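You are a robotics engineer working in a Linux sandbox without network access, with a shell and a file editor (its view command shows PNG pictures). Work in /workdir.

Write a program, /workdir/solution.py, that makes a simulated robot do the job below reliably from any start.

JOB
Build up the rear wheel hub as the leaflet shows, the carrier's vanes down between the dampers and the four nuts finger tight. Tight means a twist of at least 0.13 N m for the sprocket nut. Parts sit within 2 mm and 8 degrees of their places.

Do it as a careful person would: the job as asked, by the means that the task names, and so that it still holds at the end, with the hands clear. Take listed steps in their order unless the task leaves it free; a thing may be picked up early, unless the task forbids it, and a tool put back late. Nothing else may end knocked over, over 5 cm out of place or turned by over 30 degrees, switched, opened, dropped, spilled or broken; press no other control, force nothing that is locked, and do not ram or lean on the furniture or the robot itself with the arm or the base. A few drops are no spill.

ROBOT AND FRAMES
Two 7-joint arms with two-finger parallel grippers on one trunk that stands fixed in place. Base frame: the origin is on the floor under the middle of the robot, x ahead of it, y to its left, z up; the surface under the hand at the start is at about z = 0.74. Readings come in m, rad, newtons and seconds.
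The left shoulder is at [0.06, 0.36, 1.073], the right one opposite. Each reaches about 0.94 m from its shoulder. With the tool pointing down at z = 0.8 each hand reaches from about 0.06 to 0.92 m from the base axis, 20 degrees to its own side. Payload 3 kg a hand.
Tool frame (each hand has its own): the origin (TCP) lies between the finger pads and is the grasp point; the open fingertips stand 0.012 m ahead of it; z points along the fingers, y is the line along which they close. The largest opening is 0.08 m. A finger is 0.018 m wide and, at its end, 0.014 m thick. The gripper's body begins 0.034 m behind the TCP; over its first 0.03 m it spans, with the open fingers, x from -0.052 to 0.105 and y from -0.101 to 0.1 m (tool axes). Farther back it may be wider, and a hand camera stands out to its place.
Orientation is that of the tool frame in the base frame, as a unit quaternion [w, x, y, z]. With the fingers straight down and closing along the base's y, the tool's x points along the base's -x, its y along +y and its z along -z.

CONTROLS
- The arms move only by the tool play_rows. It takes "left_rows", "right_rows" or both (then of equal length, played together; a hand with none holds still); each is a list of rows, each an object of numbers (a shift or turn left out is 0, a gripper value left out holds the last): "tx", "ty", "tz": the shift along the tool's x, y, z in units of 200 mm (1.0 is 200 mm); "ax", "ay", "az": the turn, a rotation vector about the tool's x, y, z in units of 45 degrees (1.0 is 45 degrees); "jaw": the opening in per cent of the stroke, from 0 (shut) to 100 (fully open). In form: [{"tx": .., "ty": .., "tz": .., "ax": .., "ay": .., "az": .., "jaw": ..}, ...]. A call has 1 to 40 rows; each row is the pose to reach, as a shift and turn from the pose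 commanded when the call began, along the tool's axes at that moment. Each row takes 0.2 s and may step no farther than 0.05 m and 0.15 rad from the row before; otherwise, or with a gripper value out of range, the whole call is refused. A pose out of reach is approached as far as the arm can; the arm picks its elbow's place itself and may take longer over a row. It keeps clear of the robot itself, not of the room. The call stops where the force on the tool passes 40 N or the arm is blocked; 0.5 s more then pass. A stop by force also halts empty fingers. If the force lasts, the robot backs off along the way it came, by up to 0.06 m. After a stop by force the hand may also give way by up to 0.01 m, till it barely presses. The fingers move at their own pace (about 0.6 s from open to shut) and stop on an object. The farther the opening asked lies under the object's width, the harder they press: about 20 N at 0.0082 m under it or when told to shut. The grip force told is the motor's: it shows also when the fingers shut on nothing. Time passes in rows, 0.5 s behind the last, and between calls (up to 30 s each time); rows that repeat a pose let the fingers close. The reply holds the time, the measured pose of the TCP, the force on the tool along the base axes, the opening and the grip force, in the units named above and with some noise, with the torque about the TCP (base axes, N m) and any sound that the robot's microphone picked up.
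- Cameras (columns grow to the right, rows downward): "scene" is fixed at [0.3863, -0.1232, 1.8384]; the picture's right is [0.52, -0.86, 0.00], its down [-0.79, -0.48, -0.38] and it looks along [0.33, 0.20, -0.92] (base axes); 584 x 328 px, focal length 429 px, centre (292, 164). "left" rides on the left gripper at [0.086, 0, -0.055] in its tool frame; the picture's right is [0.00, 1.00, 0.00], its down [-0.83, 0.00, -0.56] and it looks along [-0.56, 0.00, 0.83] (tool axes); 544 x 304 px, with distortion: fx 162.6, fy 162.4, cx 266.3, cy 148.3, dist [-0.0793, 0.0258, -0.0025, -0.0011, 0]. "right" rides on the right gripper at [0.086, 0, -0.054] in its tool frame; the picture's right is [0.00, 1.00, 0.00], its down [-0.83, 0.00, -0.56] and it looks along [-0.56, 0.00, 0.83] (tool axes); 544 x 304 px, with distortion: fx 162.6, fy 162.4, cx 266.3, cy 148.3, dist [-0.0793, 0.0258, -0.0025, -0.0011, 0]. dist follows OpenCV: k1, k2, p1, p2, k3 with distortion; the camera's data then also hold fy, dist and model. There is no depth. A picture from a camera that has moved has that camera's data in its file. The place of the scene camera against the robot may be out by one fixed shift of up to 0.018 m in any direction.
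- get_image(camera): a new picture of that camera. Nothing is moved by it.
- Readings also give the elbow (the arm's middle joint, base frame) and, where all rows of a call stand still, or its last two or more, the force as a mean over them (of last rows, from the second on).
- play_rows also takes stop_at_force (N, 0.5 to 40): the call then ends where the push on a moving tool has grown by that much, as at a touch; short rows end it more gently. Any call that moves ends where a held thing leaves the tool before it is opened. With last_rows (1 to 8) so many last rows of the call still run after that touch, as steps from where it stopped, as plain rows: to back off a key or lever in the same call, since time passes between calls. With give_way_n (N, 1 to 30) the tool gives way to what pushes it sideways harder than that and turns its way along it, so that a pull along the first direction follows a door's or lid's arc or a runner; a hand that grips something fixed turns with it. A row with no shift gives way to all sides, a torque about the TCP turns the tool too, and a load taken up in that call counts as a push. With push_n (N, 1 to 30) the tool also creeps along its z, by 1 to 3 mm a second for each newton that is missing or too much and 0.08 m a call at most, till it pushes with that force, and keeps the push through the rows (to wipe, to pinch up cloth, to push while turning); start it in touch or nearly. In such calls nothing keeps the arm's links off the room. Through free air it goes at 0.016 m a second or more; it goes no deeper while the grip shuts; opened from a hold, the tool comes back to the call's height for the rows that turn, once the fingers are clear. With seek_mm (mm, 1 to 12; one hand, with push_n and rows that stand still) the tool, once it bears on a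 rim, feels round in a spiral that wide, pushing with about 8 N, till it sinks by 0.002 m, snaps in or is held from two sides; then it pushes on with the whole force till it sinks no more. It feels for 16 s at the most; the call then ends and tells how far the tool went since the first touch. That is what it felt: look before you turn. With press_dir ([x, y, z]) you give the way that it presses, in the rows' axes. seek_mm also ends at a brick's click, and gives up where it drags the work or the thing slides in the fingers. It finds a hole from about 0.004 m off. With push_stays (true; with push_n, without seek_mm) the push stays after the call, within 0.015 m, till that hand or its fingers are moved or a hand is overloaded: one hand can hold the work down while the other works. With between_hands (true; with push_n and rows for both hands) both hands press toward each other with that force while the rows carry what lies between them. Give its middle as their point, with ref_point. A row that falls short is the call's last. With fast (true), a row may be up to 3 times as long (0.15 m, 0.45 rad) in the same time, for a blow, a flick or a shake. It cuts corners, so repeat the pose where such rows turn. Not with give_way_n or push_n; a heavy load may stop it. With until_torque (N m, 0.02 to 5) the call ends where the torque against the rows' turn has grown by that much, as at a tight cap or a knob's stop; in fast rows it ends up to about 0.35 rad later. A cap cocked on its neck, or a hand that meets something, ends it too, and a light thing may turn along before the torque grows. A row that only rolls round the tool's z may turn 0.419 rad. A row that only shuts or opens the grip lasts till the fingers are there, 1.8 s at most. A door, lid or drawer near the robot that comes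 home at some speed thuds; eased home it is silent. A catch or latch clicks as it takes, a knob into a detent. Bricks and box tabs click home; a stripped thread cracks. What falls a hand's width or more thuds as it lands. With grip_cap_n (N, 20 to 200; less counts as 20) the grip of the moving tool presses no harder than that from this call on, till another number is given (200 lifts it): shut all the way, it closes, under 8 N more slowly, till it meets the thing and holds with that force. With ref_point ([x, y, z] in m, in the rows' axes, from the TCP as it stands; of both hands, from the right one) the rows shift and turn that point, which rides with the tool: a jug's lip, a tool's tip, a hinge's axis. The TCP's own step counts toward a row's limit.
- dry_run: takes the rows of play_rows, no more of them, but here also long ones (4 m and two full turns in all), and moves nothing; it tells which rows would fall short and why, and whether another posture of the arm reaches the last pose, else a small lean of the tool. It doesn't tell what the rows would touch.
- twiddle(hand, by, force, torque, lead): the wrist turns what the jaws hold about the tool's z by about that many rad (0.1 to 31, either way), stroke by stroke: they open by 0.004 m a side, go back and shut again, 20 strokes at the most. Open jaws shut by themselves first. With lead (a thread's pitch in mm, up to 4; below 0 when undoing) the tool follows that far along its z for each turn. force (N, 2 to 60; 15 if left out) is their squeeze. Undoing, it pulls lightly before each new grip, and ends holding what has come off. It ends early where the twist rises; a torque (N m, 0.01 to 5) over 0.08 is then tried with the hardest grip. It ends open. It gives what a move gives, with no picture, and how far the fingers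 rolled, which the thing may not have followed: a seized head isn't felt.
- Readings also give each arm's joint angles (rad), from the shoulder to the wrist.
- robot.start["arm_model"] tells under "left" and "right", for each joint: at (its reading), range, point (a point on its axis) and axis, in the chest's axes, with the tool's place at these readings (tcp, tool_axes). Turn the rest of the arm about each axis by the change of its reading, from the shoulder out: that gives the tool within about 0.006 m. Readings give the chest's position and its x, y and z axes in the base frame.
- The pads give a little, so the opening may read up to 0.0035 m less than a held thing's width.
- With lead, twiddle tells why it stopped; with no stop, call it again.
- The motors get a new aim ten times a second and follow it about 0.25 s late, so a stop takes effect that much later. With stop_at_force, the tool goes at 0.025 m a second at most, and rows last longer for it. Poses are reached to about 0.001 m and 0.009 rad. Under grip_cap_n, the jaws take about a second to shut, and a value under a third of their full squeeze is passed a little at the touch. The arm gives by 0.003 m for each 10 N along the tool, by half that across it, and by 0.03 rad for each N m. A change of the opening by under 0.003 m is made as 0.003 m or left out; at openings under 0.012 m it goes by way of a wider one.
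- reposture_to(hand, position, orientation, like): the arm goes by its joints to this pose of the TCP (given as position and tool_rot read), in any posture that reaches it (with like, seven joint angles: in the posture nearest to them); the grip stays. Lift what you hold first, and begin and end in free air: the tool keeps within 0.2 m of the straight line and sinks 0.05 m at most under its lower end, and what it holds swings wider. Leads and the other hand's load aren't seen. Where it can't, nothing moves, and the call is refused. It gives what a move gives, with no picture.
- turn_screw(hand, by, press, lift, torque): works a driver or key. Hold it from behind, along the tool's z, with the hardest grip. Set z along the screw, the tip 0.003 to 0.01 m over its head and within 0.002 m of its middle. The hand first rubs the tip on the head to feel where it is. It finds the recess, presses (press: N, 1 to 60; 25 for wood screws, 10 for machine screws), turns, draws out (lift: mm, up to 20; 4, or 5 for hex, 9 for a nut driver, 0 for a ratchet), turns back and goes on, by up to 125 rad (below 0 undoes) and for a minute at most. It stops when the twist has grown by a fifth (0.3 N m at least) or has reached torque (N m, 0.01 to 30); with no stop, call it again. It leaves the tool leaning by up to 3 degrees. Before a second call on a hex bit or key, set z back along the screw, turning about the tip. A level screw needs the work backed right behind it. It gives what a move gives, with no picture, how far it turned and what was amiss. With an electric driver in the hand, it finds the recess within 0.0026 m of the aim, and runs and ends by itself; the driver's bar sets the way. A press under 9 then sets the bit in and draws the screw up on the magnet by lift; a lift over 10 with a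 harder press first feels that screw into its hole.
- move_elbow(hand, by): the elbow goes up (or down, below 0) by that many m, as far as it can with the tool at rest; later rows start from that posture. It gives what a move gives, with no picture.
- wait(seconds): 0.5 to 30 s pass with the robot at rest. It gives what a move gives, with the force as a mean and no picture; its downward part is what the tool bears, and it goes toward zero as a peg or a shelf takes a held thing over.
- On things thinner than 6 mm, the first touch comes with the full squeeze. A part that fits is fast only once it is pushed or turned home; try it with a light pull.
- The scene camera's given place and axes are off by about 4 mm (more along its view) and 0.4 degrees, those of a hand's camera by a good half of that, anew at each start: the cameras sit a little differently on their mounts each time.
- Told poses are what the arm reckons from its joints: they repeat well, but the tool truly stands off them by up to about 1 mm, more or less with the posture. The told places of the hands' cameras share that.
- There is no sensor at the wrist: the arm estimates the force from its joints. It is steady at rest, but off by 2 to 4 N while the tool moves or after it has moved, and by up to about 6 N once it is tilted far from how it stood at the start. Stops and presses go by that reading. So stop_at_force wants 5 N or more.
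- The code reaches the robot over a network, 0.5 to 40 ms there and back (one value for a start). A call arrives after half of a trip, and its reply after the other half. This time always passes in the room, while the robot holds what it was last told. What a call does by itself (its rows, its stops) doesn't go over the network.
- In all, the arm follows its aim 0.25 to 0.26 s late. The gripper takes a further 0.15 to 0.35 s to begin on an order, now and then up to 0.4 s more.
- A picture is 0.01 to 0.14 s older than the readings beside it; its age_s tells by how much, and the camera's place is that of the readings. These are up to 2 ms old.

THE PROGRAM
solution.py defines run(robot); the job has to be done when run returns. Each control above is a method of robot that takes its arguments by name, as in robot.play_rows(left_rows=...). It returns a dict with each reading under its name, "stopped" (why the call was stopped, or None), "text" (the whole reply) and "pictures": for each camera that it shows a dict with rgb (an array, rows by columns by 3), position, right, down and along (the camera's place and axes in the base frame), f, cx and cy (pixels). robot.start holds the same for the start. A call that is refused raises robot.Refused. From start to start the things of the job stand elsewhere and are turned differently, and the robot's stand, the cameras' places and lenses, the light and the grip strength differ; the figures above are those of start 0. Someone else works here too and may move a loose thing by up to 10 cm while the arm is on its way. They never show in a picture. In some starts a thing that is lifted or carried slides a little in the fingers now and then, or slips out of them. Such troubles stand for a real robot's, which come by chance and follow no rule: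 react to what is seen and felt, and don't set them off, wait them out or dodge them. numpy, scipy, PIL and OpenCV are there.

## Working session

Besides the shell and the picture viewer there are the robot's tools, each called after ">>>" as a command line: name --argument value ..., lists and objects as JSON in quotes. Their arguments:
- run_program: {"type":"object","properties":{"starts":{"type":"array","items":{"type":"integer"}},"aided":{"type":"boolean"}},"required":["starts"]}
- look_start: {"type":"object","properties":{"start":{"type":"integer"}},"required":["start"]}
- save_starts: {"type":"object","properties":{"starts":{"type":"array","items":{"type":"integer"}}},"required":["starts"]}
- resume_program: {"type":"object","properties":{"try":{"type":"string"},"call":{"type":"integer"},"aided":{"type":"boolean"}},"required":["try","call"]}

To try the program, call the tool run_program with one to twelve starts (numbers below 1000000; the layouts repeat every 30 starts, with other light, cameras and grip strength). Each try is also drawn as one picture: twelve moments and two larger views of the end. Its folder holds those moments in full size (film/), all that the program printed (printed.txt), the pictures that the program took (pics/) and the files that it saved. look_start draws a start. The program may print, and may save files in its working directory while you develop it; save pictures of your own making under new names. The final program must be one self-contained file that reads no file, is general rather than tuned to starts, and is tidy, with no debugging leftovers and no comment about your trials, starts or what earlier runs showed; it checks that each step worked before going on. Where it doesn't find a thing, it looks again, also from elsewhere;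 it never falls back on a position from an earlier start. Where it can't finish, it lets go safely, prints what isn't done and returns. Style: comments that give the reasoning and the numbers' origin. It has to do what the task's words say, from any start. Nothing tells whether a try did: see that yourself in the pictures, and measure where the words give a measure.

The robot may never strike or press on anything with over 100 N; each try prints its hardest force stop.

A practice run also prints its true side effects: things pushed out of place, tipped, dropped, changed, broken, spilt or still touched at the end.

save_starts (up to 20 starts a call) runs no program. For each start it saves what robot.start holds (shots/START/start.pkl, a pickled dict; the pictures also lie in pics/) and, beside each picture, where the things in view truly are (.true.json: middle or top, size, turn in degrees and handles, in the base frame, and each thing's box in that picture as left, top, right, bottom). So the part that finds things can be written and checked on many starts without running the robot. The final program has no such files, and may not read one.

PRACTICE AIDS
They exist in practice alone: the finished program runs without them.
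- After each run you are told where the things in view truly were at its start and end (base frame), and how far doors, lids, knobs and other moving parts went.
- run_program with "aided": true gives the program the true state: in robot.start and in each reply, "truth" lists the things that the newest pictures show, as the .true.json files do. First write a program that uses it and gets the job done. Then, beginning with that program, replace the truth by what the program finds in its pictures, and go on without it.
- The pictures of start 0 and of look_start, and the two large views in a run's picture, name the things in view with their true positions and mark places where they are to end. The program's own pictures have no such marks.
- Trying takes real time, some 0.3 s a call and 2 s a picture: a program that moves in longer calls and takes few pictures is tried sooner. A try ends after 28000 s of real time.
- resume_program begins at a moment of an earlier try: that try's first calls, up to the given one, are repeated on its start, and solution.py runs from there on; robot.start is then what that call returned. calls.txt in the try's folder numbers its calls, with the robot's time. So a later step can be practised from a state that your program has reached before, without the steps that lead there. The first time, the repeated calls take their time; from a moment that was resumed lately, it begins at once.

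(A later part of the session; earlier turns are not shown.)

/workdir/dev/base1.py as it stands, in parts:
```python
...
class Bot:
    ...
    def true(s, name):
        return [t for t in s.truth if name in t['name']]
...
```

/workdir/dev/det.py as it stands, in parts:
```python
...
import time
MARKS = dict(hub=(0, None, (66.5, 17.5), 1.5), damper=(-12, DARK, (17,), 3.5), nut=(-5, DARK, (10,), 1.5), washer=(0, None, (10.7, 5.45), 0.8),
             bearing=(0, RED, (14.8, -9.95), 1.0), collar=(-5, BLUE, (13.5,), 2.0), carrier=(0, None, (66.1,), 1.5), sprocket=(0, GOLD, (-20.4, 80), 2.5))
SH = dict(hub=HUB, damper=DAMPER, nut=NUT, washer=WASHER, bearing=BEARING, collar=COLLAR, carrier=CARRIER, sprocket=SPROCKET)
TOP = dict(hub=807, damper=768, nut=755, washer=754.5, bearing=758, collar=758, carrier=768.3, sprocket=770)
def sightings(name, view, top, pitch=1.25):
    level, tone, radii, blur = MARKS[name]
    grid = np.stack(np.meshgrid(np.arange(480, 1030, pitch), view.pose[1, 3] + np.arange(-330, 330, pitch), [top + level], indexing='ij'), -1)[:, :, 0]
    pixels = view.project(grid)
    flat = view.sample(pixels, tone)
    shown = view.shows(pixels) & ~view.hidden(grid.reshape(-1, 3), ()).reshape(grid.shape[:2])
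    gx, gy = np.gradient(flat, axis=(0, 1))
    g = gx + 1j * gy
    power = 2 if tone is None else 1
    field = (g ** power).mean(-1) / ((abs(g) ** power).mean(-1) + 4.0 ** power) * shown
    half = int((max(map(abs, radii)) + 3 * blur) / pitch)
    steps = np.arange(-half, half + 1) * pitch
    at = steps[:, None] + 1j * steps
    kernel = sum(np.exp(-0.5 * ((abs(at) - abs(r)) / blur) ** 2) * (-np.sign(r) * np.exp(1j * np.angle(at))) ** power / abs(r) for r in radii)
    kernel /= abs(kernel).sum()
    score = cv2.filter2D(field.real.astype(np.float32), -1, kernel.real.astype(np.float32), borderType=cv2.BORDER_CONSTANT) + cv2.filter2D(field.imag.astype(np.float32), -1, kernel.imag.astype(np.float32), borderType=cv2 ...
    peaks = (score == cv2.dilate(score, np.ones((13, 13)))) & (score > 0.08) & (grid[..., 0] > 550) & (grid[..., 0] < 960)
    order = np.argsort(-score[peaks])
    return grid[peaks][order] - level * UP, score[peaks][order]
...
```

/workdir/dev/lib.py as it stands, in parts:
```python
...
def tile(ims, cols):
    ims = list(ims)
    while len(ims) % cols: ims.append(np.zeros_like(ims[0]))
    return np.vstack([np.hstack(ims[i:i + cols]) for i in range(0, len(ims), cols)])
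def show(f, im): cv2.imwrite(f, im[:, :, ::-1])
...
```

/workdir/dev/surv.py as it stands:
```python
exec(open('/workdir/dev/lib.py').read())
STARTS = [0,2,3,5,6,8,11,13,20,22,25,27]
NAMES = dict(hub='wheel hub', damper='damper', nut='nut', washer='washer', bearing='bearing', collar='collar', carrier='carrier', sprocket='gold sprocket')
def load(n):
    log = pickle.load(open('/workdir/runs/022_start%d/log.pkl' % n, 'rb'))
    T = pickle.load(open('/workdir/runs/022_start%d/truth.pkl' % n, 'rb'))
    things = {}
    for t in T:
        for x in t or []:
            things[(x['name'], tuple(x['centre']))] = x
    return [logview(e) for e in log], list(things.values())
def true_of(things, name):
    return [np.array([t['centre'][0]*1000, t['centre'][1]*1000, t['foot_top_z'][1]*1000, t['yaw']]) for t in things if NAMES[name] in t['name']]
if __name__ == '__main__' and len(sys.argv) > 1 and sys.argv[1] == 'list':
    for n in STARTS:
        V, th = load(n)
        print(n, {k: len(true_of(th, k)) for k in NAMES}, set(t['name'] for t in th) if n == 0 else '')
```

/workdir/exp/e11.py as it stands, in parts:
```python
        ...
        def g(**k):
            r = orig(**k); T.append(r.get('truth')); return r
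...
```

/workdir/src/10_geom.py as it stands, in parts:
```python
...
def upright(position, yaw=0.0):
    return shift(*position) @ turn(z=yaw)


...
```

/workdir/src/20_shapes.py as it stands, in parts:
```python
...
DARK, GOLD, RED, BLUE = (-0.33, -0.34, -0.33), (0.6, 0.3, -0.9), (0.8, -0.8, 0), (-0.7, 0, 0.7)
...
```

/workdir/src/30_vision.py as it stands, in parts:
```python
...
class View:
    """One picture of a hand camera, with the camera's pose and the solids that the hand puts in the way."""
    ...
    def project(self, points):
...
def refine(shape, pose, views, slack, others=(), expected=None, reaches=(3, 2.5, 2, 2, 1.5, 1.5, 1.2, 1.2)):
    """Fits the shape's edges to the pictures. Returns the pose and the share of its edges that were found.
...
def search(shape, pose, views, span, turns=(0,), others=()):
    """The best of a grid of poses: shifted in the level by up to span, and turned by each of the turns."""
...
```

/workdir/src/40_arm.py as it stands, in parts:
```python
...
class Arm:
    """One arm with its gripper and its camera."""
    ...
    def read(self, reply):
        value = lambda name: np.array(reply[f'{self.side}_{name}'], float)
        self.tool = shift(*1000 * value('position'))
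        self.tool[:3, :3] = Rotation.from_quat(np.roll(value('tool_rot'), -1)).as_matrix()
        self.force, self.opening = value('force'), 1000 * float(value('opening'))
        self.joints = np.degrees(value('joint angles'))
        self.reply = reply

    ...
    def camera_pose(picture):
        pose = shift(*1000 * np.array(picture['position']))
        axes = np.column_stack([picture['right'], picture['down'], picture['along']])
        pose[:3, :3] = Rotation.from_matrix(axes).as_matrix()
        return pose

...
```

```bash
cd /workdir; python - <<'EOF'
s=open('dev/det.py').read()
s=s.replace("field = (g ** power).mean(-1) / ((abs(g) ** power).mean(-1) + 4.0 ** power) * shown","field = shown * ((g ** 2).mean(-1) / ((abs(g) ** 2).mean(-1) + 16) if tone is None else g[..., 0] / 20)")
s=s.replace("damper=(-12, DARK, (17,), 3.5)","damper=(-12, DARK, (21,), 5)")
s+='''
LOOSE = (5, 5, 2, 0.3, 0.3, 10)
def check(name, view, p):
    sh = SH[name]
    step = min(15, 200 / sh.radius)
    turns = np.arange(0, sh.period, step) if sh.period else (0,)
    T = search(sh, upright(p), [view], 3 + min(sh.radius, 24) / 4, turns)
    return refine(sh, T, [view], LOOSE)
if sys.argv[1] == 'q':
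    for name in sys.argv[2:]:
        for n in STARTS:
            V, th = load(n)
            tr = true_of(th, name)
            for k in ((0, 1) if name in ('damper', 'nut', 'washer') else (3, 4) if name == 'hub' else (5, 6)):
                t0 = time.time(); P, S = sightings(name, V[k], TOP[name])
                def tag(p):
                    d = min([np.linalg.norm(p[:2] - t[:2]) for t in tr] + [99])
                    return '(%.0f)' % d if d < 15 else '-'
                out = []
                for p, s in list(zip(P, S))[:{'damper': 12, 'nut': 8, 'washer': 10}.get(name, 3)]:
                    T, q = check(name, V[k], p)
                    out.append('%.0f/%.0f%s' % (100 * s, 100 * q, tag(T[:3, 3])))
                print(name[:3], n, k, ' '.join(out), '%.1fs' % (time.time() - t0))
'''
open('dev/det.py','w').write(s)
EOF
python dev/det.py q damper > tmp/o1 & python dev/det.py q washer > tmp/o2; wait; cat tmp/o1 tmp/o2
```

```text
dam 0 0 68/100(3) 59/100(2) 59/100(3) 52/100(1) 51/100(1) 50/100(2) 44/99(2) 41/100(2) 31/42- 27/33- 24/24- 24/32- 3.6s
dam 0 1 57/34- 56/63- 52/34- 48/100(2) 45/44- 42/100(1) 40/100(2) 40/100(2) 31/26- 30/38- 27/39- 25/41- 3.1s
dam 2 0 62/100(3) 56/100(3) 53/100(3) 48/100(2) 44/100(2) 43/100(3) 37/100(3) 34/100(3) 30/49- 27/35- 23/32- 21/24- 3.7s
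dam 2 1 56/34- 51/65- 48/47- 46/100(3) 46/53- 37/100(3) 37/100(2) 35/100(3) 31/36- 23/41- 23/42- 22/49- 3.2s
dam 3 0 79/100(3) 70/100(3) 66/100(3) 59/100(3) 57/100(3) 50/100(3) 47/100(3) 45/100(2) 37/54- 32/36- 29/33- 27/29- 3.8s
dam 3 1 61/35- 60/100(3) 59/48- 56/49- 51/41- 51/100(2) 47/100(2) 43/100(2) 37/57- 36/48- 34/51- 31/62- 2.4s
dam 5 0 56/100(4) 52/100(3) 51/85(2) 50/100(3) 49/100(3) 43/100(3) 34/97(3) 32/100(2) 28/41- 22/33- 20/30- 20/42- 2.8s
dam 5 1 49/52- 47/45- 46/53- 42/100(3) 41/36- 34/100(2) 34/100(3) 32/100(3) 26/49- 26/42- 24/29- 22/32- 2.5s
dam 6 0 62/100(3) 55/100(3) 52/100(3) 49/100(3) 47/100(3) 42/100(4) 41/100(3) 35/100(3) 30/81- 29/36- 24/31- 23/39- 3.1s
dam 6 1 58/41- 54/33- 49/71- 48/100(3) 45/49- 41/100(3) 41/100(4) 39/100(4) 31/62- 30/80- 26/32- 26/49- 2.6s
dam 8 0 65/100(4) 57/100(3) 56/100(3) 50/100(3) 47/100(1) 44/100(1) 42/100(2) 37/99(2) 27/36- 24/33- 23/30- 22/39- 2.9s
dam 8 1 60/33- 53/66- 50/32- 49/100(3) 41/26- 40/100(2) 38/100(1) 37/100(2) 32/26- 31/47- 26/44- 24/34- 2.5s
dam 11 0 53/100(2) 45/100(2) 44/100(1) 44/100(1) 42/100(1) 39/48- 36/100(2) 31/99(2) 27/100(1) 22/33- 20/91- 20/22- 2.5s
dam 11 1 54/53- 44/47- 43/62- 37/34- 35/100(2) 30/100(2) 28/100(2) 28/100(2) 27/46- 25/56- 24/43- 23/43- 2.4s
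dam 13 0 57/100(2) 54/100(2) 54/100(2) 53/100(2) 52/91(2) 45/100(2) 35/100(2) 33/38- 31/100(2) 25/29- 24/20- 24/30- 2.9s
dam 13 1 63/48- 56/35- 49/64- 47/40- 46/91(2) 36/100(2) 36/100(2) 33/100(2) 30/67- 28/56- 26/47- 26/52- 2.4s
dam 20 0 59/100(3) 55/100(3) 51/100(3) 49/100(3) 44/100(3) 40/100(3) 38/100(3) 33/100(2) 31/43- 26/41(13) 25/33(12) 22/23- 3.1s
dam 20 1 56/49- 49/42- 46/53- 44/100(3) 39/34- 38/100(3) 32/100(2) 30/100(2) 28/57- 25/46- 25/46- 25/49- 2.4s
dam 22 0 60/100(3) 57/100(3) 56/100(3) 55/100(3) 54/100(3) 48/100(3) 39/100(3) 37/41- 33/100(3) 27/32- 23/40(14) 23/23- 2.8s
dam 22 1 61/62- 52/38- 48/59- 46/100(4) 43/47- 40/100(3) 36/100(3) 33/48- 32/100(3) 30/49- 27/47- 26/38- 2.4s
dam 25 0 58/100(1) 50/100(1) 47/100(2) 42/100(2) 41/100(4) 40/100(4) 35/99(3) 31/100(4) 28/41- 23/31- 21/30- 21/24- 2.7s
dam 25 1 54/48- 52/53- 46/40- 44/44- 42/100(2) 34/100(5) 34/100(3) 33/100(4) 28/37- 26/38- 23/43- 23/50- 2.3s
dam 27 0 60/100(3) 46/100(3) 45/100(3) 43/100(3) 42/100(3) 38/100(3) 33/99(3) 32/100(3) 28/44- 23/28- 22/35- 22/37- 2.7s
dam 27 1 58/42- 51/36- 50/67- 47/46- 43/100(3) 35/100(3) 34/100(3) 30/24- 29/44- 27/53- 27/100(3) 27/68- 2.2s
was 0 0 78/50- 76/37- 74/52- 65/46- 58/71(2) 57/56- 55/63(2) 52/69(4) 51/63(3) 44/48(14) 0.9s
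was 0 1 72/54- 70/42- 69/48- 68/67(2) 59/29- 59/71(2) 56/60(2) 55/65(5) 48/60- 37/38- 0.6s
was 2 0 76/60- 72/46- 67/75(4) 63/48- 62/50- 58/81(4) 58/79(4) 52/54- 49/69(5) 33/33- 0.6s
was 2 1 70/58- 67/63(4) 64/75(4) 60/52- 59/60(4) 59/79(3) 54/48- 48/35- 43/60- 35/58- 0.8s
was 3 0 75/63- 74/48- 68/46- 64/69(3) 63/58- 61/73(3) 60/81(3) 50/75(3) 39/54- 39/52- 0.7s
was 3 1 74/58- 69/54- 66/71(2) 66/83(2) 62/58(4) 54/40- 53/65(5) 53/50- 42/62- 41/62- 0.8s
was 5 0 71/52- 68/40- 68/46- 61/42- 61/71(5) 58/67(3) 53/50- 51/67(3) 50/48(12) 48/65(4) 0.6s
was 5 1 75/56- 70/50(4) 63/42- 58/58(3) 55/65(2) 53/50- 52/81(3) 50/46- 50/29- 38/62- 0.6s
was 6 0 67/46- 67/56- 62/50- 62/52- 60/69(6) 59/69(5) 58/65(6) 50/69(5) 49/60- 38/73(13) 0.6s
was 6 1 75/75(7) 73/50- 61/73(4) 60/77(8) 58/52- 55/56(8) 54/42- 47/50- 44/54- 36/60- 0.7s
was 8 0 75/50- 74/46- 71/77(1) 71/40- 68/38- 66/69(2) 61/65(3) 51/50- 51/42(13) 50/63(1) 1.0s
was 8 1 77/71(2) 76/25- 73/56- 72/65(3) 67/42- 58/58(2) 53/63(1) 53/35- 50/50- 37/44- 0.7s
was 11 0 68/46- 65/48- 62/52- 62/40- 58/63(7) 56/62(8) 54/65(7) 49/69(8) 42/50- 36/46- 0.7s
was 11 1 68/71(7) 61/79(5) 60/50- 55/65(6) 54/44- 52/63(6) 49/37- 47/44- 42/33- 38/38- 0.6s
was 13 0 75/52- 69/44- 69/75(1) 65/56- 64/44- 61/73(0) 57/69(1) 56/79(0) 43/48(14) 43/67(12) 0.5s
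was 13 1 71/58(1) 67/77(1) 66/56(1) 64/54- 58/81(1) 57/48- 47/58- 45/35- 43/48- 41/33- 0.7s
was 20 0 72/56- 63/77(3) 59/58- 58/58- 56/65(3) 56/54- 54/75(3) 54/87(4) 40/50(14) 40/62- 0.7s
was 20 1 72/48- 67/58(2) 67/44- 63/65(2) 59/48- 56/69(7) 55/81(3) 50/46- 47/48- 39/40- 0.7s
was 22 0 69/48- 69/48- 68/63- 64/54- 54/67(2) 54/81(2) 53/69(3) 51/75(8) 46/60- 42/50- 0.6s
was 22 1 72/75(2) 66/63(1) 66/63- 61/62- 58/81(1) 56/75(2) 49/46- 46/60- 45/37- 38/60- 0.6s
was 25 0 67/77(6) 67/56- 64/40- 64/40- 62/67(4) 61/69(4) 59/40- 57/65(3) 49/48(14) 47/48(13) 1.2s
was 25 1 76/58- 72/38- 71/60(6) 66/62(5) 62/67(2) 58/50- 56/65(3) 50/58- 50/33- 41/27- 0.9s
was 27 0 74/52- 71/40- 69/71(6) 65/73(5) 63/83(5) 61/73(5) 60/42- 59/37- 48/62- 43/31(15) 0.5s
was 27 1 75/58- 72/67(7) 68/88(3) 62/71(6) 60/65(6) 48/52- 48/38- 45/63- 43/27- 37/60- 0.7s
```

```bash
cd /workdir; cat > dev/t9.py <<'EOF'
import sys; sys.argv=['','none']
exec(open('/workdir/dev/det.py').read())
ims=[]
for n in (0,3,5,8,11,22,25,27):
    V,th=load(n); v=V[1]
    tr=true_of(th,'washer')
    P,S=sightings('washer',v,754.5)
    P=sorted(P[:8],key=lambda p:(p[0]>805,p[1]))
    for p in P:
        c=v.project(p); s=7
        M=np.float32([[-s,0,c[0]*s+90],[0,-s,c[1]*s+90]])
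        ims.append(cv2.warpAffine(v.image.astype(np.uint8),M,(180,180),flags=cv2.INTER_CUBIC))
show('tmp/a.png',tile(ims,8))
EOF
python dev/t9.py
```

```text
(no output)
```

View /workdir/tmp/a.png

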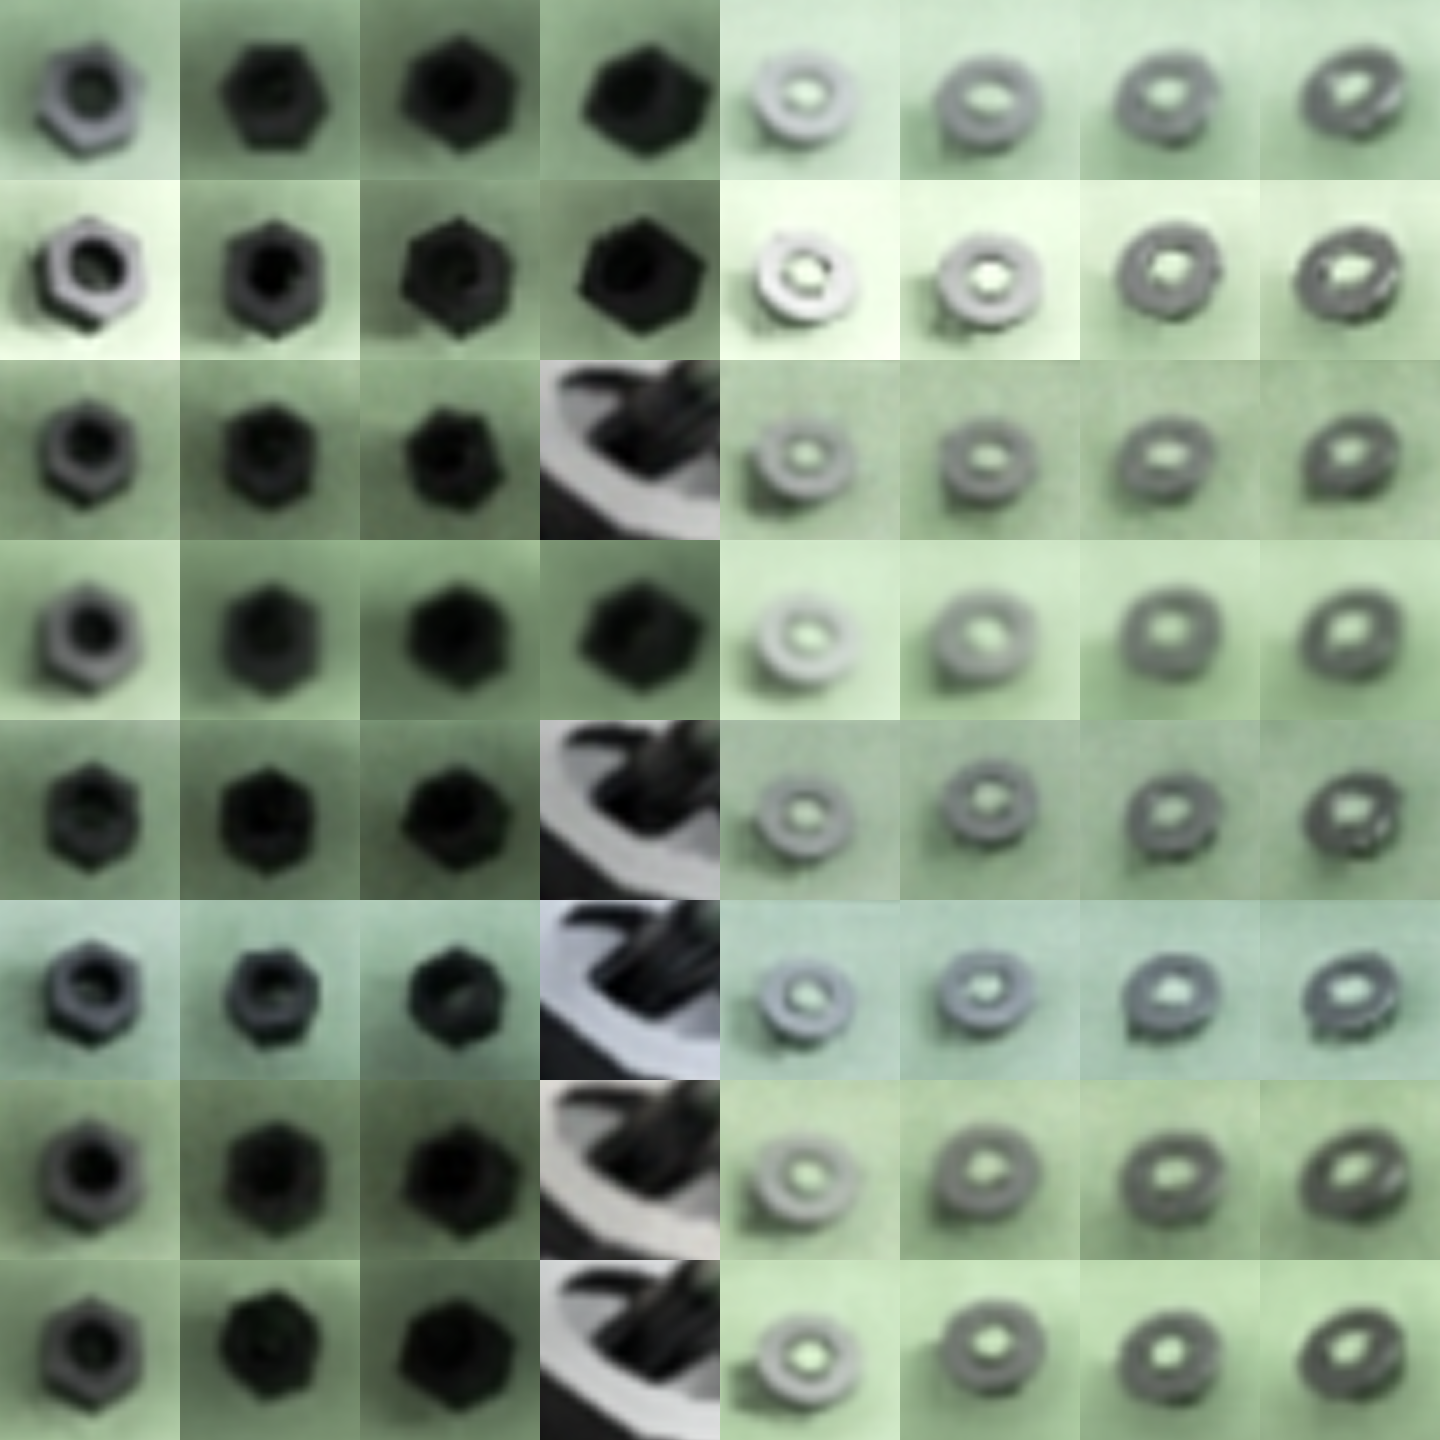

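```bash
cd /workdir; cat exp/e1.py exp/e2.py exp/e3.py | cut -c1-220; grep -n "" runs/008_start0/printed.txt | cut -c1-200 | tail -22
```

```text
def calib(a, hub):
    views = []
    phi = a.bearing_to(hub[:3, 3])
    for d in (90, 0, -90, -180):
        a.go(tool_at(hub[:3, 3] + 85 * UP, phi + a.sign * d), jaw=80, rest=2)
        views.append(a.look('cal'))
    hub = search(HUB, hub, views, 6, range(-4, 5, 2))
    hub = fit_mount(a, views, hub)
    print('mount', np.round(a.mount[:3, 3] - a.told_mount[:3, 3], 2), np.round(rotation_vector(a.mount @ inverse(a.told_mount)), 3), fmt(hub))
    for v in views:
        T, q = refine(HUB, hub, [v], (10, 10, 10, 1, 1, 10)); print('   single', fmt(T), round(q, 2))
    p = hub[:3, 3] - 62 * heading(phi)
    a.go(tool_at(p + 85 * UP, phi), tool_at(p + 20 * UP, phi), jaw=0)
    for f in (5, 5, 10, 20):
        a.press(f, 1.6)
    a.rise(70, jaw=80)
    return hub
def body_(robot):
    L, R = Arm(robot, 'left'), Arm(robot, 'right')
    hub = upright((680, 63, 807), 1)
    L.rise(20)
    hl = calib(L, hub)
    L.go(tool_at((650, 400, 950), 0))
    hr = calib(R, hub)
    keep('state', dict(ml=L.mount, mr=R.mount, hl=hl, hr=hr, tl=L.told_mount, tr=R.told_mount))
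    for name, p, back, up in (('carrier', (676, -152, 768), 30, 70), ('sprocket', (805, -284, 770), 30, 70), ('bearing', (635, -308, 758), -40, 45)):
        for yaw in (-80, 0, 90, 180)[::1 if name == 'sprocket' else -1]:
            R.go(tool_at(np.array(p) + (back if name == 'bearing' else 0) * -heading(yaw) + up * UP, yaw), rest=2)
            R.look(name)
    R.rise(50)
    for yaw, tilt in ((0, 15), (60, 0)):
        R.go(tool_at((860, -300, 830), yaw, tilt), rest=2); R.look('collar')
    R.go(tool_at((680, -200, 900), 0))
def body_(robot):
    L, R = Arm(robot, 'left'), Arm(robot, 'right')
    def sweep(a, name, p, yaw, up):
        for dx, dy, dz in ((0, -70, 0), (0, 70, 0), (0, 0, 0), (50, 0, 0), (-50, 0, 0), (0, 0, 60)):
            a.go(tool_at(np.array(p) + dx * heading(yaw) + dy * heading(yaw + 90) + (up + dz) * UP, yaw), rest=3)
            a.look(name)
    sweep(R, 'carrier', (676, -152, 768), 0, 70 + 45)
    sweep(R, 'sprocket', (790, -284, 770), 0, 60)
    sweep(R, 'carrier', (676, -152, 768), -60, 70 + 45)
    sweep(R, 'hub', (680, 63, 807), 30, 80)
    R.go(tool_at((680, -250, 900), 0))
    sweep(L, 'hub', (680, 63, 807), -30, 80)
    L.go(tool_at((650, 400, 950), 0))
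def body_(robot):
    L, R = arms(robot)
    R.go(tool_at((640, -300, 900), 0))
    held = xpick(R, BEARING, upright((635, -308, 758)), tool_at((0, 0, 3), 0), 35)
    hub = R.hub
    def over(z): return upright(hub[:3, 3] + z * UP, 30) @ inverse(held)
    R.rise(100); R.go(over(59 + 14 + 6), rest=2)
    hub = xsee(R, HUB, hub, BEARING.solids_at(R.tool @ held))
    xheld(R, BEARING, held)
    R.home_in(over(59 + 14 + 3))
    R.go(over(59), pace=3, stop_at_force=8)
    R.look()
    R.go(over(23), pace=5, stop_at_force=8)
    R.look()
    R.set_jaw(50)
    R.look()
    R.rise(60); 
    T = xsee(R, BEARING, hub @ shift(z=8), slack=(2, 2, 5, 1, 1, 1))
    print(truth(robot, 'right', 'bearing'))
53:mv l [0.8002 0.56   0.7998] err [ 0.1 -0.1  0. ] [-0.    -0.002  0.008] F [0.4, -0.8, 0.3] op 0.0 16.0 None q7 -0.251 t 110.3
54:mv l [0.6  0.45 0.95] err [ 0.9 -2.  -0.6] [ 0.002 -0.004  0.002] F [-1.5, 0.5, 0.3] op 0.0794 0.1 None q7 -0.141 t 112.5
55:mv r [ 0.676 -0.152  0.9  ] err [ 0.   0.3 -0.1] [0. 0. 0.] F [-1.2, -1.9, 1.4] op 0.0799 0.1 None q7 0.332 t 114.7
56:mv r [ 0.676 -0.152  0.845] err [0.3 0.  0.1] [0. 0. 0.] F [-0.4, -3.6, 1.3] op 0.0799 0.1 None q7 0.333 t 116.1
57:mv r [ 0.676 -0.152  0.845] err [ 0.1 -0.5  0.7] [0.002 0.001 0.002] F [-1.7, -0.3, -0.4] op 0.0799 0.0 None q7 -0.377 t 118.4
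58:mv r [ 0.676 -0.152  0.845] err [-0.2 -0.2 -0.6] [-0.004 -0.001 -0.003] F [-1.1, -2.1, 1.4] op 0.0799 0.0 None q7 -1.07 t 120.8
59:mv r [ 0.676 -0.152  0.845] err [ 0.2  0.  -0.2] [0.002 0.002 0.   ] F [0.7, -0.7, 1.8] op 0.0799 0.0 None q7 -2.496 t 124.4
60:mv r [ 0.805 -0.284  0.82 ] err [-0.9 -0.1 -0.1] [0.002 0.002 0.   ] F [-1.8, -0.6, 1.4] op 0.0799 0.1 None q7 -2.801 t 126.3
61:mv r [ 0.805 -0.284  0.82 ] err [0.2 0.7 0.6] [-0.001 -0.002  0.001] F [-1.7, -0.3, 1.5] op 0.0799 0.3 None q7 -2.073 t 128.7
62:mv r [ 0.805 -0.284  0.82 ] err [ 0.6 -0.3 -0.1] [-0.    -0.003 -0.001] F [-1.6, -0.2, -0.8] op 0.0799 0.1 None q7 -1.347 t 131.1
63:mv r [ 0.805 -0.284  0.82 ] err [0.  0.1 0. ] [ 0.003  0.003 -0.001] F [-0.2, -2.4, -1.5] op 0.0799 0.1 None q7 -0.628 t 133.4
64:mv r [ 0.635 -0.308  0.785] err [-0.4 -0.1 -0.6] [ 0.    -0.002  0.002] F [1.1, -3.0, 0.9] op 0.0799 0.0 None q7 0.065 t 135.8
65:mv r [ 0.635 -0.308  0.785] err [ 0.6 -0.3  0.3] [ 0.     0.003 -0.001] F [-1.1, 0.0, -1.1] op 0.0799 0.1 None q7 -1.264 t 139.3
66:mv r [ 0.635 -0.308  0.785] err [-0.5 -0.1  0. ] [-0.002 -0.006 -0.   ] F [-0.7, -1.8, 1.4] op 0.0799 0.0 None q7 -1.929 t 141.7
67:mv r [ 0.66  -0.29   0.775] err [ 0.3  0.  -0.4] [-0.001 -0.     0.   ] F [0.6, -0.6, -0.6] op 0.0799 0.2 None q7 -1.658 t 144.1
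68:mv r [ 0.68  -0.3    0.775] err [0.1 0.4 0.4] [-0.003 -0.001  0.004] F [-2.4, -2.6, -0.5] op 0.0799 0.1 None q7 -0.374 t 147.6
69:mv r [ 0.6801 -0.2996  0.8554] err [-0.2 -1.1 -0.6] [ 0. -0. -0.] F [-1.8, -0.7, 1.1] op 0.0799 0.1 None q7 -0.293 t 148.8
70:mv r [ 0.9   -0.254  0.83 ] err [-0.4 -0.9 -1. ] [-0.001 -0.001 -0.006] F [-1.4, -0.4, -1.2] op 0.0799 0.0 None q7 -0.024 t 150.9
71:mv r [ 0.912 -0.254  0.78 ] err [0.3 0.  0.2] [0.006 0.002 0.003] F [-0.2, -1.1, 1.0] op 0.0799 0.0 None q7 0.044 t 153.9
72:mv r [ 0.8623 -0.254   0.8602] err [-0.1 -0.1  0. ] [ 0.    -0.002 -0.   ] F [0.5, 0.3, -0.4] op 0.0799 0.0 None q7 -0.061 t 155.4
73:mv r [ 0.6  -0.4   0.95] err [0.4 0.1 0.5] [-0.002  0.002  0.002] F [-1.4, -1.4, 0.8] op 0.0799 0.0 None q7 -0.161 t 157.7
74:mv l [0.68  0.063 0.9  ] err [ 3.3 -2.  -2.4] [ 0.004 -0.     0.004] F [-0.9, -1.3, -1.0] op 0.0794 0.2 None q7 0.555 t 160.4
```

```bash
cd /workdir; cat > dev/t10.py <<'EOF'
import sys; sys.argv=['','none']
exec(open('/workdir/dev/det.py').read())
class R: pass
for n in range(30):
    r=R(); r.start=pickle.load(open('shots/%d/start.pkl'%n,'rb'))
    th={}
    for c in ('left','right','scene'):
        for t in json.load(open('shots/%d/pics/000_%s.true.json'%(n,c)))['things']: th[(t['name'],tuple(t['centre']))]=t
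    th=list(th.values())
    out=[]
    for side in ('left','right'):
        p=r.start['pictures'][side]; v=View(p,Arm.camera_pose(p),[])
        P,S=sightings('collar',v,758)
        out.append((S[0],P[0]))
    s,p=max(out,key=lambda a:a[0])
    f=lambda k:' '.join('%.0f,%.0f'%tuple(t[:2]) for t in true_of(th,k))
    print(n,'hub',f('hub'),'collar %.2f'%s,np.round(p[:2]),'true',f('collar'),'car',f('carrier'),'spr',f('sprocket'),'brg',f('bearing'), 'L',np.round(np.array(r.start['left_position'])*1000),'R',np.round(np.array(r.start['right_position'])*1000))
EOF
python dev/t10.py
```

```text
Traceback (most recent call last):
  File "/workdir/dev/t10.py", line 14, in <module>
    out.append((S[0],P[0]))
                ~^^^
IndexError: index 0 is out of bounds for axis 0 with size 0
```

```bash
cd /workdir; sed -i 's/        out.append((S\[0\],P\[0\]))/        if len(S): out.append((S[0],P[0]))/; s/s,p=max(out,/s,p=max(out+[(0,np.zeros(2))],/' dev/t10.py; python dev/t10.py; grep -n -i "straddle\|drag\|rib" runs/008_start0/*.py | head; sed -n 1,22p runs/008_start0/printed.txt | cut -c1-160
```

```text
0 hub 833,59 collar 0.26 [ 789. -245.] true  car 676,-152 spr 805,-284 brg 635,-308 L [ 455.  392. 1100.] R [ 608.  -93. 1145.]
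1 hub 839,10 collar 0.27 [ 819. -160.] true  car 656,-186 spr 786,-317 brg 632,-295 L [ 525.  282. 1134.] R [ 406.  -64. 1090.]
2 hub 829,24 collar 0.41 [ 821. -162.] true  car 656,-186 spr 786,-317 brg 672,-346 L [ 413.  309. 1112.] R [ 642. -196. 1085.]
3 hub 831,-113 collar 0.29 [ 814. -316.] true  car 656,-336 spr 786,-467 brg 651,-456 L [ 500.  240. 1152.] R [ 516. -214. 1086.]
4 hub 829,-30 collar 0.41 [ 834. -411.] true  car 656,-236 spr 786,-367 brg 631,-340 L [ 602.  320. 1129.] R [ 570. -185. 1057.]
5 hub 836,-136 collar 0.27 [ 750. -448.] true 820,-310 car 656,-336 spr 786,-467 brg 640,-490 L [ 598.  271. 1069.] R [ 618. -283. 1079.]
6 hub 832,-36 collar 0.57 [ 828. -445.] true  car 672,-249 spr 792,-390 brg 625,-368 L [ 596.  280. 1052.] R [ 604. -198. 1122.]
7 hub 842,-56 collar 0.41 [ 822. -211.] true  car 656,-236 spr 786,-367 brg 657,-385 L [ 542.  255. 1148.] R [ 673. -150. 1103.]
8 hub 826,-128 collar 0.40 [ 820. -312.] true  car 656,-336 spr 786,-467 brg 625,-503 L [ 590.  179. 1135.] R [ 619. -247. 1108.]
9 hub 829,-113 collar 0.32 [ 818. -310.] true  car 656,-336 spr 786,-467 brg 640,-490 L [ 540.  255. 1049.] R [ 590. -278. 1075.]
10 hub 830,-30 collar 0.42 [ 819. -210.] true  car 656,-236 spr 786,-367 brg 672,-369 L [ 500.  314. 1099.] R [ 625. -172. 1062.]
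11 hub 830,-48 collar 0.29 [ 822. -208.] true  car 656,-236 spr 786,-367 brg 650,-360 L [ 626.  292. 1126.] R [ 490. -182. 1105.]
12 hub 829,-54 collar 0.24 [ 818. -213.] true  car 656,-236 spr 786,-367 brg 649,-418 L [ 502.  264. 1084.] R [ 543. -186. 1067.]
13 hub 829,-93 collar 0.43 [ 820. -264.] true  car 656,-286 spr 786,-417 brg 655,-400 L [ 554.  287. 1102.] R [ 624. -287. 1103.]
14 hub 829,-40 collar 0.25 [ 819. -213.] true  car 656,-236 spr 786,-367 brg 673,-390 L [ 587.  325. 1143.] R [ 512. -162. 1065.]
15 hub 837,-84 collar 0.26 [ 818. -262.] true  car 656,-286 spr 786,-417 brg 614,-447 L [ 497.  195. 1087.] R [ 608. -168. 1144.]
16 hub 832,-77 collar 0.27 [ 815. -261.] true  car 656,-286 spr 786,-417 brg 640,-440 L [ 509.  233. 1141.] R [ 537. -226. 1155.]
17 hub 830,-20 collar 0.34 [ 815. -217.] true  car 656,-236 spr 786,-367 brg 669,-395 L [ 555.  312. 1148.] R [ 596. -158. 1101.]
18 hub 841,-33 collar 0.34 [ 821. -209.] true  car 656,-236 spr 786,-367 brg 641,-347 L [ 489.  325. 1114.] R [ 511. -195. 1064.]
19 hub 830,20 collar 0.34 [ 819. -369.] true  car 656,-186 spr 786,-317 brg 675,-346 L [ 489.  302. 1129.] R [ 663. -181. 1115.]
20 hub 839,-103 collar 0.41 [ 822. -310.] true  car 656,-336 spr 786,-467 brg 632,-533 L [ 608.  278. 1124.] R [ 551. -257. 1063.]
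21 hub 838,-5 collar 0.32 [ 819. -212.] true  car 656,-236 spr 786,-367 brg 644,-343 L [ 624.  307. 1154.] R [ 569. -106. 1069.]
22 hub 827,-126 collar 0.32 [ 815. -311.] true  car 656,-336 spr 786,-467 brg 616,-465 L [ 569.  229. 1124.] R [ 564. -297. 1156.]
23 hub 830,-99 collar 0.28 [ 814. -264.] true  car 656,-286 spr 786,-417 brg 657,-421 L [ 613.  323. 1129.] R [ 525. -216. 1085.]
24 hub 829,-131 collar 0.30 [ 822. -314.] true  car 656,-336 spr 786,-467 brg 640,-439 L [ 567.  171. 1155.] R [ 475. -221. 1082.]
25 hub 832,-41 collar 0.22 [ 755. -350.] true  car 656,-236 spr 786,-367 brg 624,-414 L [ 570.  387. 1075.] R [ 521. -143. 1088.]
26 hub 836,-103 collar 0.29 [ 825. -260.] true  car 656,-286 spr 786,-417 brg 638,-391 L [ 592.  284. 1131.] R [ 559. -272. 1078.]
27 hub 840,48 collar 0.33 [ 820. -110.] true  car 656,-136 spr 786,-267 brg 675,-249 L [ 439.  377. 1116.] R [ 646. -161. 1134.]
28 hub 836,-111 collar 0.36 [ 814. -310.] true  car 656,-336 spr 786,-467 brg 644,-537 L [ 597.  253. 1085.] R [ 512. -237. 1077.]
29 hub 836,55 collar 0.28 [ 752. -253.] true  car 656,-136 spr 786,-267 brg 622,-268 L [ 548.  414. 1064.] R [ 557.  -60. 1143.]
mv l [0.6311 0.0612 0.8948] err [-2.9 -1.4 -3.2] [ 0.007  0.006 -0.003] F [0.5, -1.0, 0.1] op 0.014 0.0 None q7 0.899 t 36.0
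mv l [0.63  0.063 0.9  ] err [-1.1 -0.3 -2.4] [-0.002  0.006 -0.004] F [1.2, -0.4, 0.8] op 0.0799 0.0 None q7 0.539 t 37.3
mv l [0.659  0.0122 0.86  ] err [-0.6 -0.5 -0.7] [ 0.001 -0.002  0.   ] F [0.4, -0.3, 0.3] op 0.0799 0.2 None q7 1.677 t 40.3
[0.576, 0.691, -0.056, 1.62, 0.047, 0.831, 1.677] [5.76, -0.698]
mv l [0.6292 0.042  0.86  ] err [0.4 0.1 0.2] [-0.002  0.002 -0.   ] F [0.0, -1.3, -0.4] op 0.0799 0.2 None q7 0.941 t 42.8
[0.429, 0.581, 0.086, 1.812, -0.065, 0.75, 0.941] [5.061, -1.745]
mv l [0.6292 0.084  0.86  ] err [-0.4 -0.2 -0.2] [-0.003 -0.004 -0.002] F [1.0, -0.6, -1.0] op 0.0799 0.0 None q7 0.169 t 45.9
[0.244, 0.541, 0.218, 1.901, -0.173, 0.712, 0.169] [4.363, -2.618]
mv l [0.659  0.1138 0.86  ] err [-0.3 -0.4  0.4] [ 0.003 -0.002 -0.001] F [-1.3, -1.2, 0.4] op 0.0799 0.0 None q7 -0.607 t 48.2
[0.075, 0.599, 0.344, 1.827, -0.284, 0.761, -0.607] [3.491, -3.316]
mv l [0.701  0.1138 0.86  ] err [-0.   0.6 -0.1] [-0.004 -0.001  0.006] F [-0.4, 0.3, 1.4] op 0.0799 0.2 None q7 -1.361 t 50.6
[-0.03, 0.737, 0.468, 1.637, -0.403, 0.864, -1.361] [2.618, -4.014]
mv l [0.7308 0.084  0.86  ] err [ 0.7 -0.3 -0.3] [0.003 0.007 0.002] F [1.1, -0.9, -0.1] op 0.0799 0.1 None q7 -2.089 t 53.0
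[-0.035, 0.899, 0.576, 1.401, -0.531, 1.005, -2.089] [1.745, -4.712]
mv l [0.7308 0.042  0.86  ] err [-0.5 -0.1 -0.3] [ 0.003 -0.007 -0.004] F [-0.2, -1.1, -0.4] op 0.0799 0.0 None q7 -2.78 t 55.4
[-0.033, 0.997, 0.702, 1.304, -0.672, 1.073, -2.78] [0.873, -5.411]
mv l [0.701  0.0122 0.86  ] err [-0.2 -0.1 -0.1] [-0.004  0.001  0.003] F [0.6, 0.7, 0.4] op 0.0799 0.1 None q7 -3.454 t 57.7
[-0.073, 1.011, 0.817, 1.372, -0.768, 1.084, -3.454] [0.175, -6.109]
mv l [0.7011 0.0121 0.8599] err [-0.3  0.  -0.1] [-0.  0.  0.] F [0.6, 0.7, 0.4] op 0.0799 0.0 None q7 -3.454 t 58.7
mv l [0.7014 0.0121 0.8599] err [-0.6  0.   0. ] [-0.001 -0.002  0.   ] F [0.6, 0.8, 0.4] op 0.0799 0.0 None q7 -3.454 t 59.6
mv l [0.7017 0.0121 0.8599] err [ 0.3 -0.1  0.4] [-0.001 -0.002  0.   ] F [0.3, 0.5, 0.3] op 0.0799 0.1 None q7 -3.456 t 60.5
mv l [0.702  0.0121 0.8599] err [ 0.  -0.1  0.5] [-0.001 -0.002  0.   ] F [0.2, 0.5, 0.3] op 0.0799 0.0 None q7 -3.456 t 61.4
```

```bash
cd /workdir; ls runs/007_start0 runs/006_start0 | head -30; for r in 005 006 007; do echo == $r; cut -c1-150 runs/${r}_start0/printed.txt | tail -14; done; sed -n 112,131p runs/008_start0/calls.txt | cut -c1-200
```

```text
runs/006_start0:
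calls.txt
film
film.png
log.pkl
pics
printed.txt
solution.py

runs/007_start0:
calls.txt
film
film.png
log.pkl
pics
printed.txt
solution.py
== 005
move left [0.72  0.059 0.86 ] err [-0.1  0.   0.4] [0.    0.002 0.002] F [0.3, -0.4, 1.2] op 0.0799 0.0 None pics [] t 7.2
move left [0.71  0.059 0.8  ] err [ 0.7 -0.4 -0.7] [-0.002 -0.003 -0.   ] F [-0.5, -0.6, 0.6] op 0.0799 0.0 None pics [] t 8.8
move left [0.71  0.059 0.92 ] err [-0.2  0.3  0.3] [ 0.004  0.    -0.002] F [0.8, -0.2, 0.8] op 0.0799 0.1 None pics [] t 10.4
move left [0.8  0.13 0.9 ] err [ 0.  -0.1  0.2] [-0.003  0.004 -0.002] F [-0.2, -1.2, 0.2] op 0.0799 0.1 None pics [] t 12.7
move left [0.83 0.14 0.89] err [-0.2  0.1 -0.4] [-0.003 -0.     0.002] F [-0.3, -0.9, 0.4] op 0.0799 0.0 None pics [] t 14.5
move left [0.83 0.1  0.9 ] err [-1.8 23.6 -6.2] [-0.056 -0.002  0.002] F [-1.0, -0.9, -0.8] op 0.0799 0.0 None pics [] t 15.4
move left [0.75 0.2  0.98] err [-0.1  0.   0.4] [ 0.    -0.004  0.002] F [0.9, 0.2, -0.8] op 0.0799 0.1 None pics [] t 18.9
move left [0.93 0.16 0.93] err [-0.2 -0.5 -0.5] [ 0.     0.003 -0.006] F [0.4, -1.2, -0.2] op 0.0799 0.0 None pics [] t 21.0
move left [0.93 0.06 0.93] err [ 0.9 -0.5  0.9] [-0.002 -0.004  0.004] F [1.2, -1.1, 1.1] op 0.0799 0.0 None pics [] t 22.4
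move left [0.75 0.2  0.98] err [0.1 0.4 0. ] [0. 0. 0.] F [-0.4, -0.6, 0.8] op 0.0799 0.0 None pics [] t 24.8
move left [0.55 0.35 0.98] err [-0.4  0.5  0.1] [0. 0. 0.] F [1.1, -0.8, -0.7] op 0.0799 0.0 None pics [] t 27.0
move right [ 0.75 -0.1   0.98] err [-0.3  0.1 -0.6] [ 0.004  0.001 -0.001] F [-1.0, -0.4, -0.7] op 0.0799 0.1 None pics [] t 29.7
move right [ 0.93 -0.03  0.93] err [-10.4  -5.2   3.7] [-0.003  0.025 -0.003] F [0.8, -2.3, 0.6] op 0.0799 0.0 None pics [] t 31.6
move right [ 0.93 -0.1   0.93] err [-0.1  0.4 -0.7] [ 0.004  0.001 -0.   ] F [-0.2, -2.3, -0.6] op 0.0799 0.0 None pics [] t 32.8
== 006
move left [0.83  0.059 0.852] err [ 5.5  2.7 13.1] [ 0.004 -0.019  0.011] F [-4.3, 1.3, -5.3] op 0.0149 20.1 stopped in row 2 (left hand): the force o
{'name': 'rear wheel hub', 'centre': [0.834, 0.063, 0.803], 'size': [0.16, 0.16, 0.126], 'yaw': -90.0, 'tilt': 0, 'foot_top_z': [0.74, 0.866]}
move left [0.827 0.059 0.852] err [ 7.5  3.  12.9] [-0.003 -0.028  0.008] F [12.8, 3.8, 7.7] op 0.0146 19.5 None pics [] t 25.3
{'name': 'rear wheel hub', 'centre': [0.834, 0.063, 0.803], 'size': [0.16, 0.16, 0.126], 'yaw': -90.0, 'tilt': 0, 'foot_top_z': [0.74, 0.866]}
move left [0.823 0.059 0.852] err [1.8 6.  2.6] [0.002 0.001 0.006] F [10.8, 14.0, 12.6] op 0.0149 20.2 None pics [] t 26.6
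{'name': 'rear wheel hub', 'centre': [0.833, 0.063, 0.803], 'size': [0.16, 0.16, 0.126], 'yaw': -90.0, 'tilt': 0, 'foot_top_z': [0.74, 0.866]}
move left [0.818 0.059 0.852] err [ 0.9  3.9 -2.9] [ 0.004 -0.001  0.004] F [12.4, 19.8, 9.7] op 0.0146 19.8 None pics [] t 28.0
{'name': 'rear wheel hub', 'centre': [0.831, 0.06, 0.803], 'size': [0.16, 0.16, 0.126], 'yaw': -89.0, 'tilt': 0, 'foot_top_z': [0.74, 0.866]}
move left [0.813 0.059 0.852] err [-8.6 -7.1 -4.4] [ 0.007  0.017 -0.002] F [-5.0, 0.9, -3.8] op 0.0 15.5 stopped in row 4 (left hand): the held thing
{'name': 'rear wheel hub', 'centre': [0.825, 0.049, 0.803], 'size': [0.16, 0.16, 0.126], 'yaw': -87.0, 'tilt': 0, 'foot_top_z': [0.74, 0.866]}
move left [0.803 0.059 0.852] err [ 0.1 -0.7 -0.8] [ 0.002  0.003 -0.004] F [-0.4, -1.8, 0.9] op 0.0 15.7 None pics [] t 31.0
{'name': 'rear wheel hub', 'centre': [0.825, 0.049, 0.803], 'size': [0.16, 0.16, 0.126], 'yaw': -87.0, 'tilt': 0, 'foot_top_z': [0.74, 0.866]}
move left [0.783 0.059 0.852] err [-0.1  0.8 -0.4] [-0.005 -0.002 -0.003] F [-0.8, -1.1, 2.0] op 0.0 15.9 None pics [] t 32.4
{'name': 'rear wheel hub', 'centre': [0.825, 0.049, 0.803], 'size': [0.16, 0.16, 0.126], 'yaw': -87.0, 'tilt': 0, 'foot_top_z': [0.74, 0.866]}
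== 007
mv l [0.766  0.0577 0.807 ] err [6.7 2.5 1.3] [ 0.001 -0.004  0.001] F [16.4, -2.7, 0.1] op 0.0073 19.9 None q7 0.724 t 18.8
mv l [0.763  0.0577 0.807 ] err [5.8 3.  1.6] [ 0.    -0.004  0.003] F [16.1, -2.6, -0.2] op 0.0073 20.1 None q7 0.73 t 20.0
mv l [0.76   0.0577 0.807 ] err [6.8 3.1 1.6] [ 0.    -0.004  0.003] F [17.8, -1.4, 0.0] op 0.007 20.1 None q7 0.735 t 21.1
mv l [0.757  0.0577 0.807 ] err [6.7 3.2 2. ] [ 0.    -0.004  0.003] F [18.3, -1.8, 0.4] op 0.007 19.8 None q7 0.742 t 22.2
mv l [0.754  0.0577 0.807 ] err [7.3 3.2 2. ] [ 0.001 -0.006  0.003] F [19.3, -1.6, 0.7] op 0.0073 19.5 None q7 0.745 t 23.3
mv l [0.751  0.0577 0.807 ] err [6.4 3.5 2.2] [-0.002 -0.006  0.005] F [16.0, -1.1, 1.2] op 0.0073 20.1 None q7 0.752 t 24.5
[{'name': 'rear wheel hub', 'centre': [0.806, 0.063, 0.803], 'size': [0.16, 0.16, 0.126], 'yaw': -89.0, 'tilt': 0, 'foot_top_z': [0.74, 0.866]}]
mv l [0.621  0.0577 0.807 ] err [9.4 3.5 5.6] [-0.004 -0.01   0.006] F [22.8, 0.2, 7.3] op 0.0073 20.2 None q7 0.99 t 30.6
[{'name': 'rear wheel hub', 'centre': [0.68, 0.063, 0.803], 'size': [0.16, 0.16, 0.126], 'yaw': -89.0, 'tilt': 0, 'foot_top_z': [0.74, 0.866]}]
mv l [0.625  0.0577 0.807 ] err [5.4 3.4 5.6] [-0.004 -0.008  0.004] F [11.4, 2.2, 9.5] op 0.007 19.7 None q7 0.986 t 31.8
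mv l [0.625  0.0577 0.807 ] err [6.6 3.6 6.2] [-0.006 -0.008  0.004] F [4.3, -1.6, 0.3] op 0.0132 0.0 None q7 0.983 t 33.7
mv l [0.625  0.0577 0.847 ] err [  5.9   3.7 -32. ] [-0.004 -0.008  0.006] F [3.5, -0.3, 2.4] op 0.014 0.1 stopped in row 1 (left hand): the force on 
   EXTRA ["stopped in row 1 (left hand): the force on the tool changed by as much as was asked; the commanded pose now lies on the row's line, as far 
[{'name': 'rear wheel hub', 'centre': [0.68, 0.063, 0.803], 'size': [0.16, 0.16, 0.126], 'yaw': -89.0, 'tilt': 0, 'foot_top_z': [0.74, 0.866]}]
112 133.4 s get_image
113 135.8 s play_rows
114 135.8 s get_image
115 139.3 s play_rows
116 139.4 s get_image
117 141.7 s play_rows
118 141.7 s get_image
119 144.1 s play_rows
120 144.1 s get_image
121 147.6 s play_rows
122 147.7 s get_image
123 148.8 s play_rows
124 150.9 s play_rows
125 150.9 s get_image
126 153.9 s play_rows
127 153.9 s get_image
128 155.4 s play_rows
129 157.7 s play_rows
130 160.4 s play_rows
```

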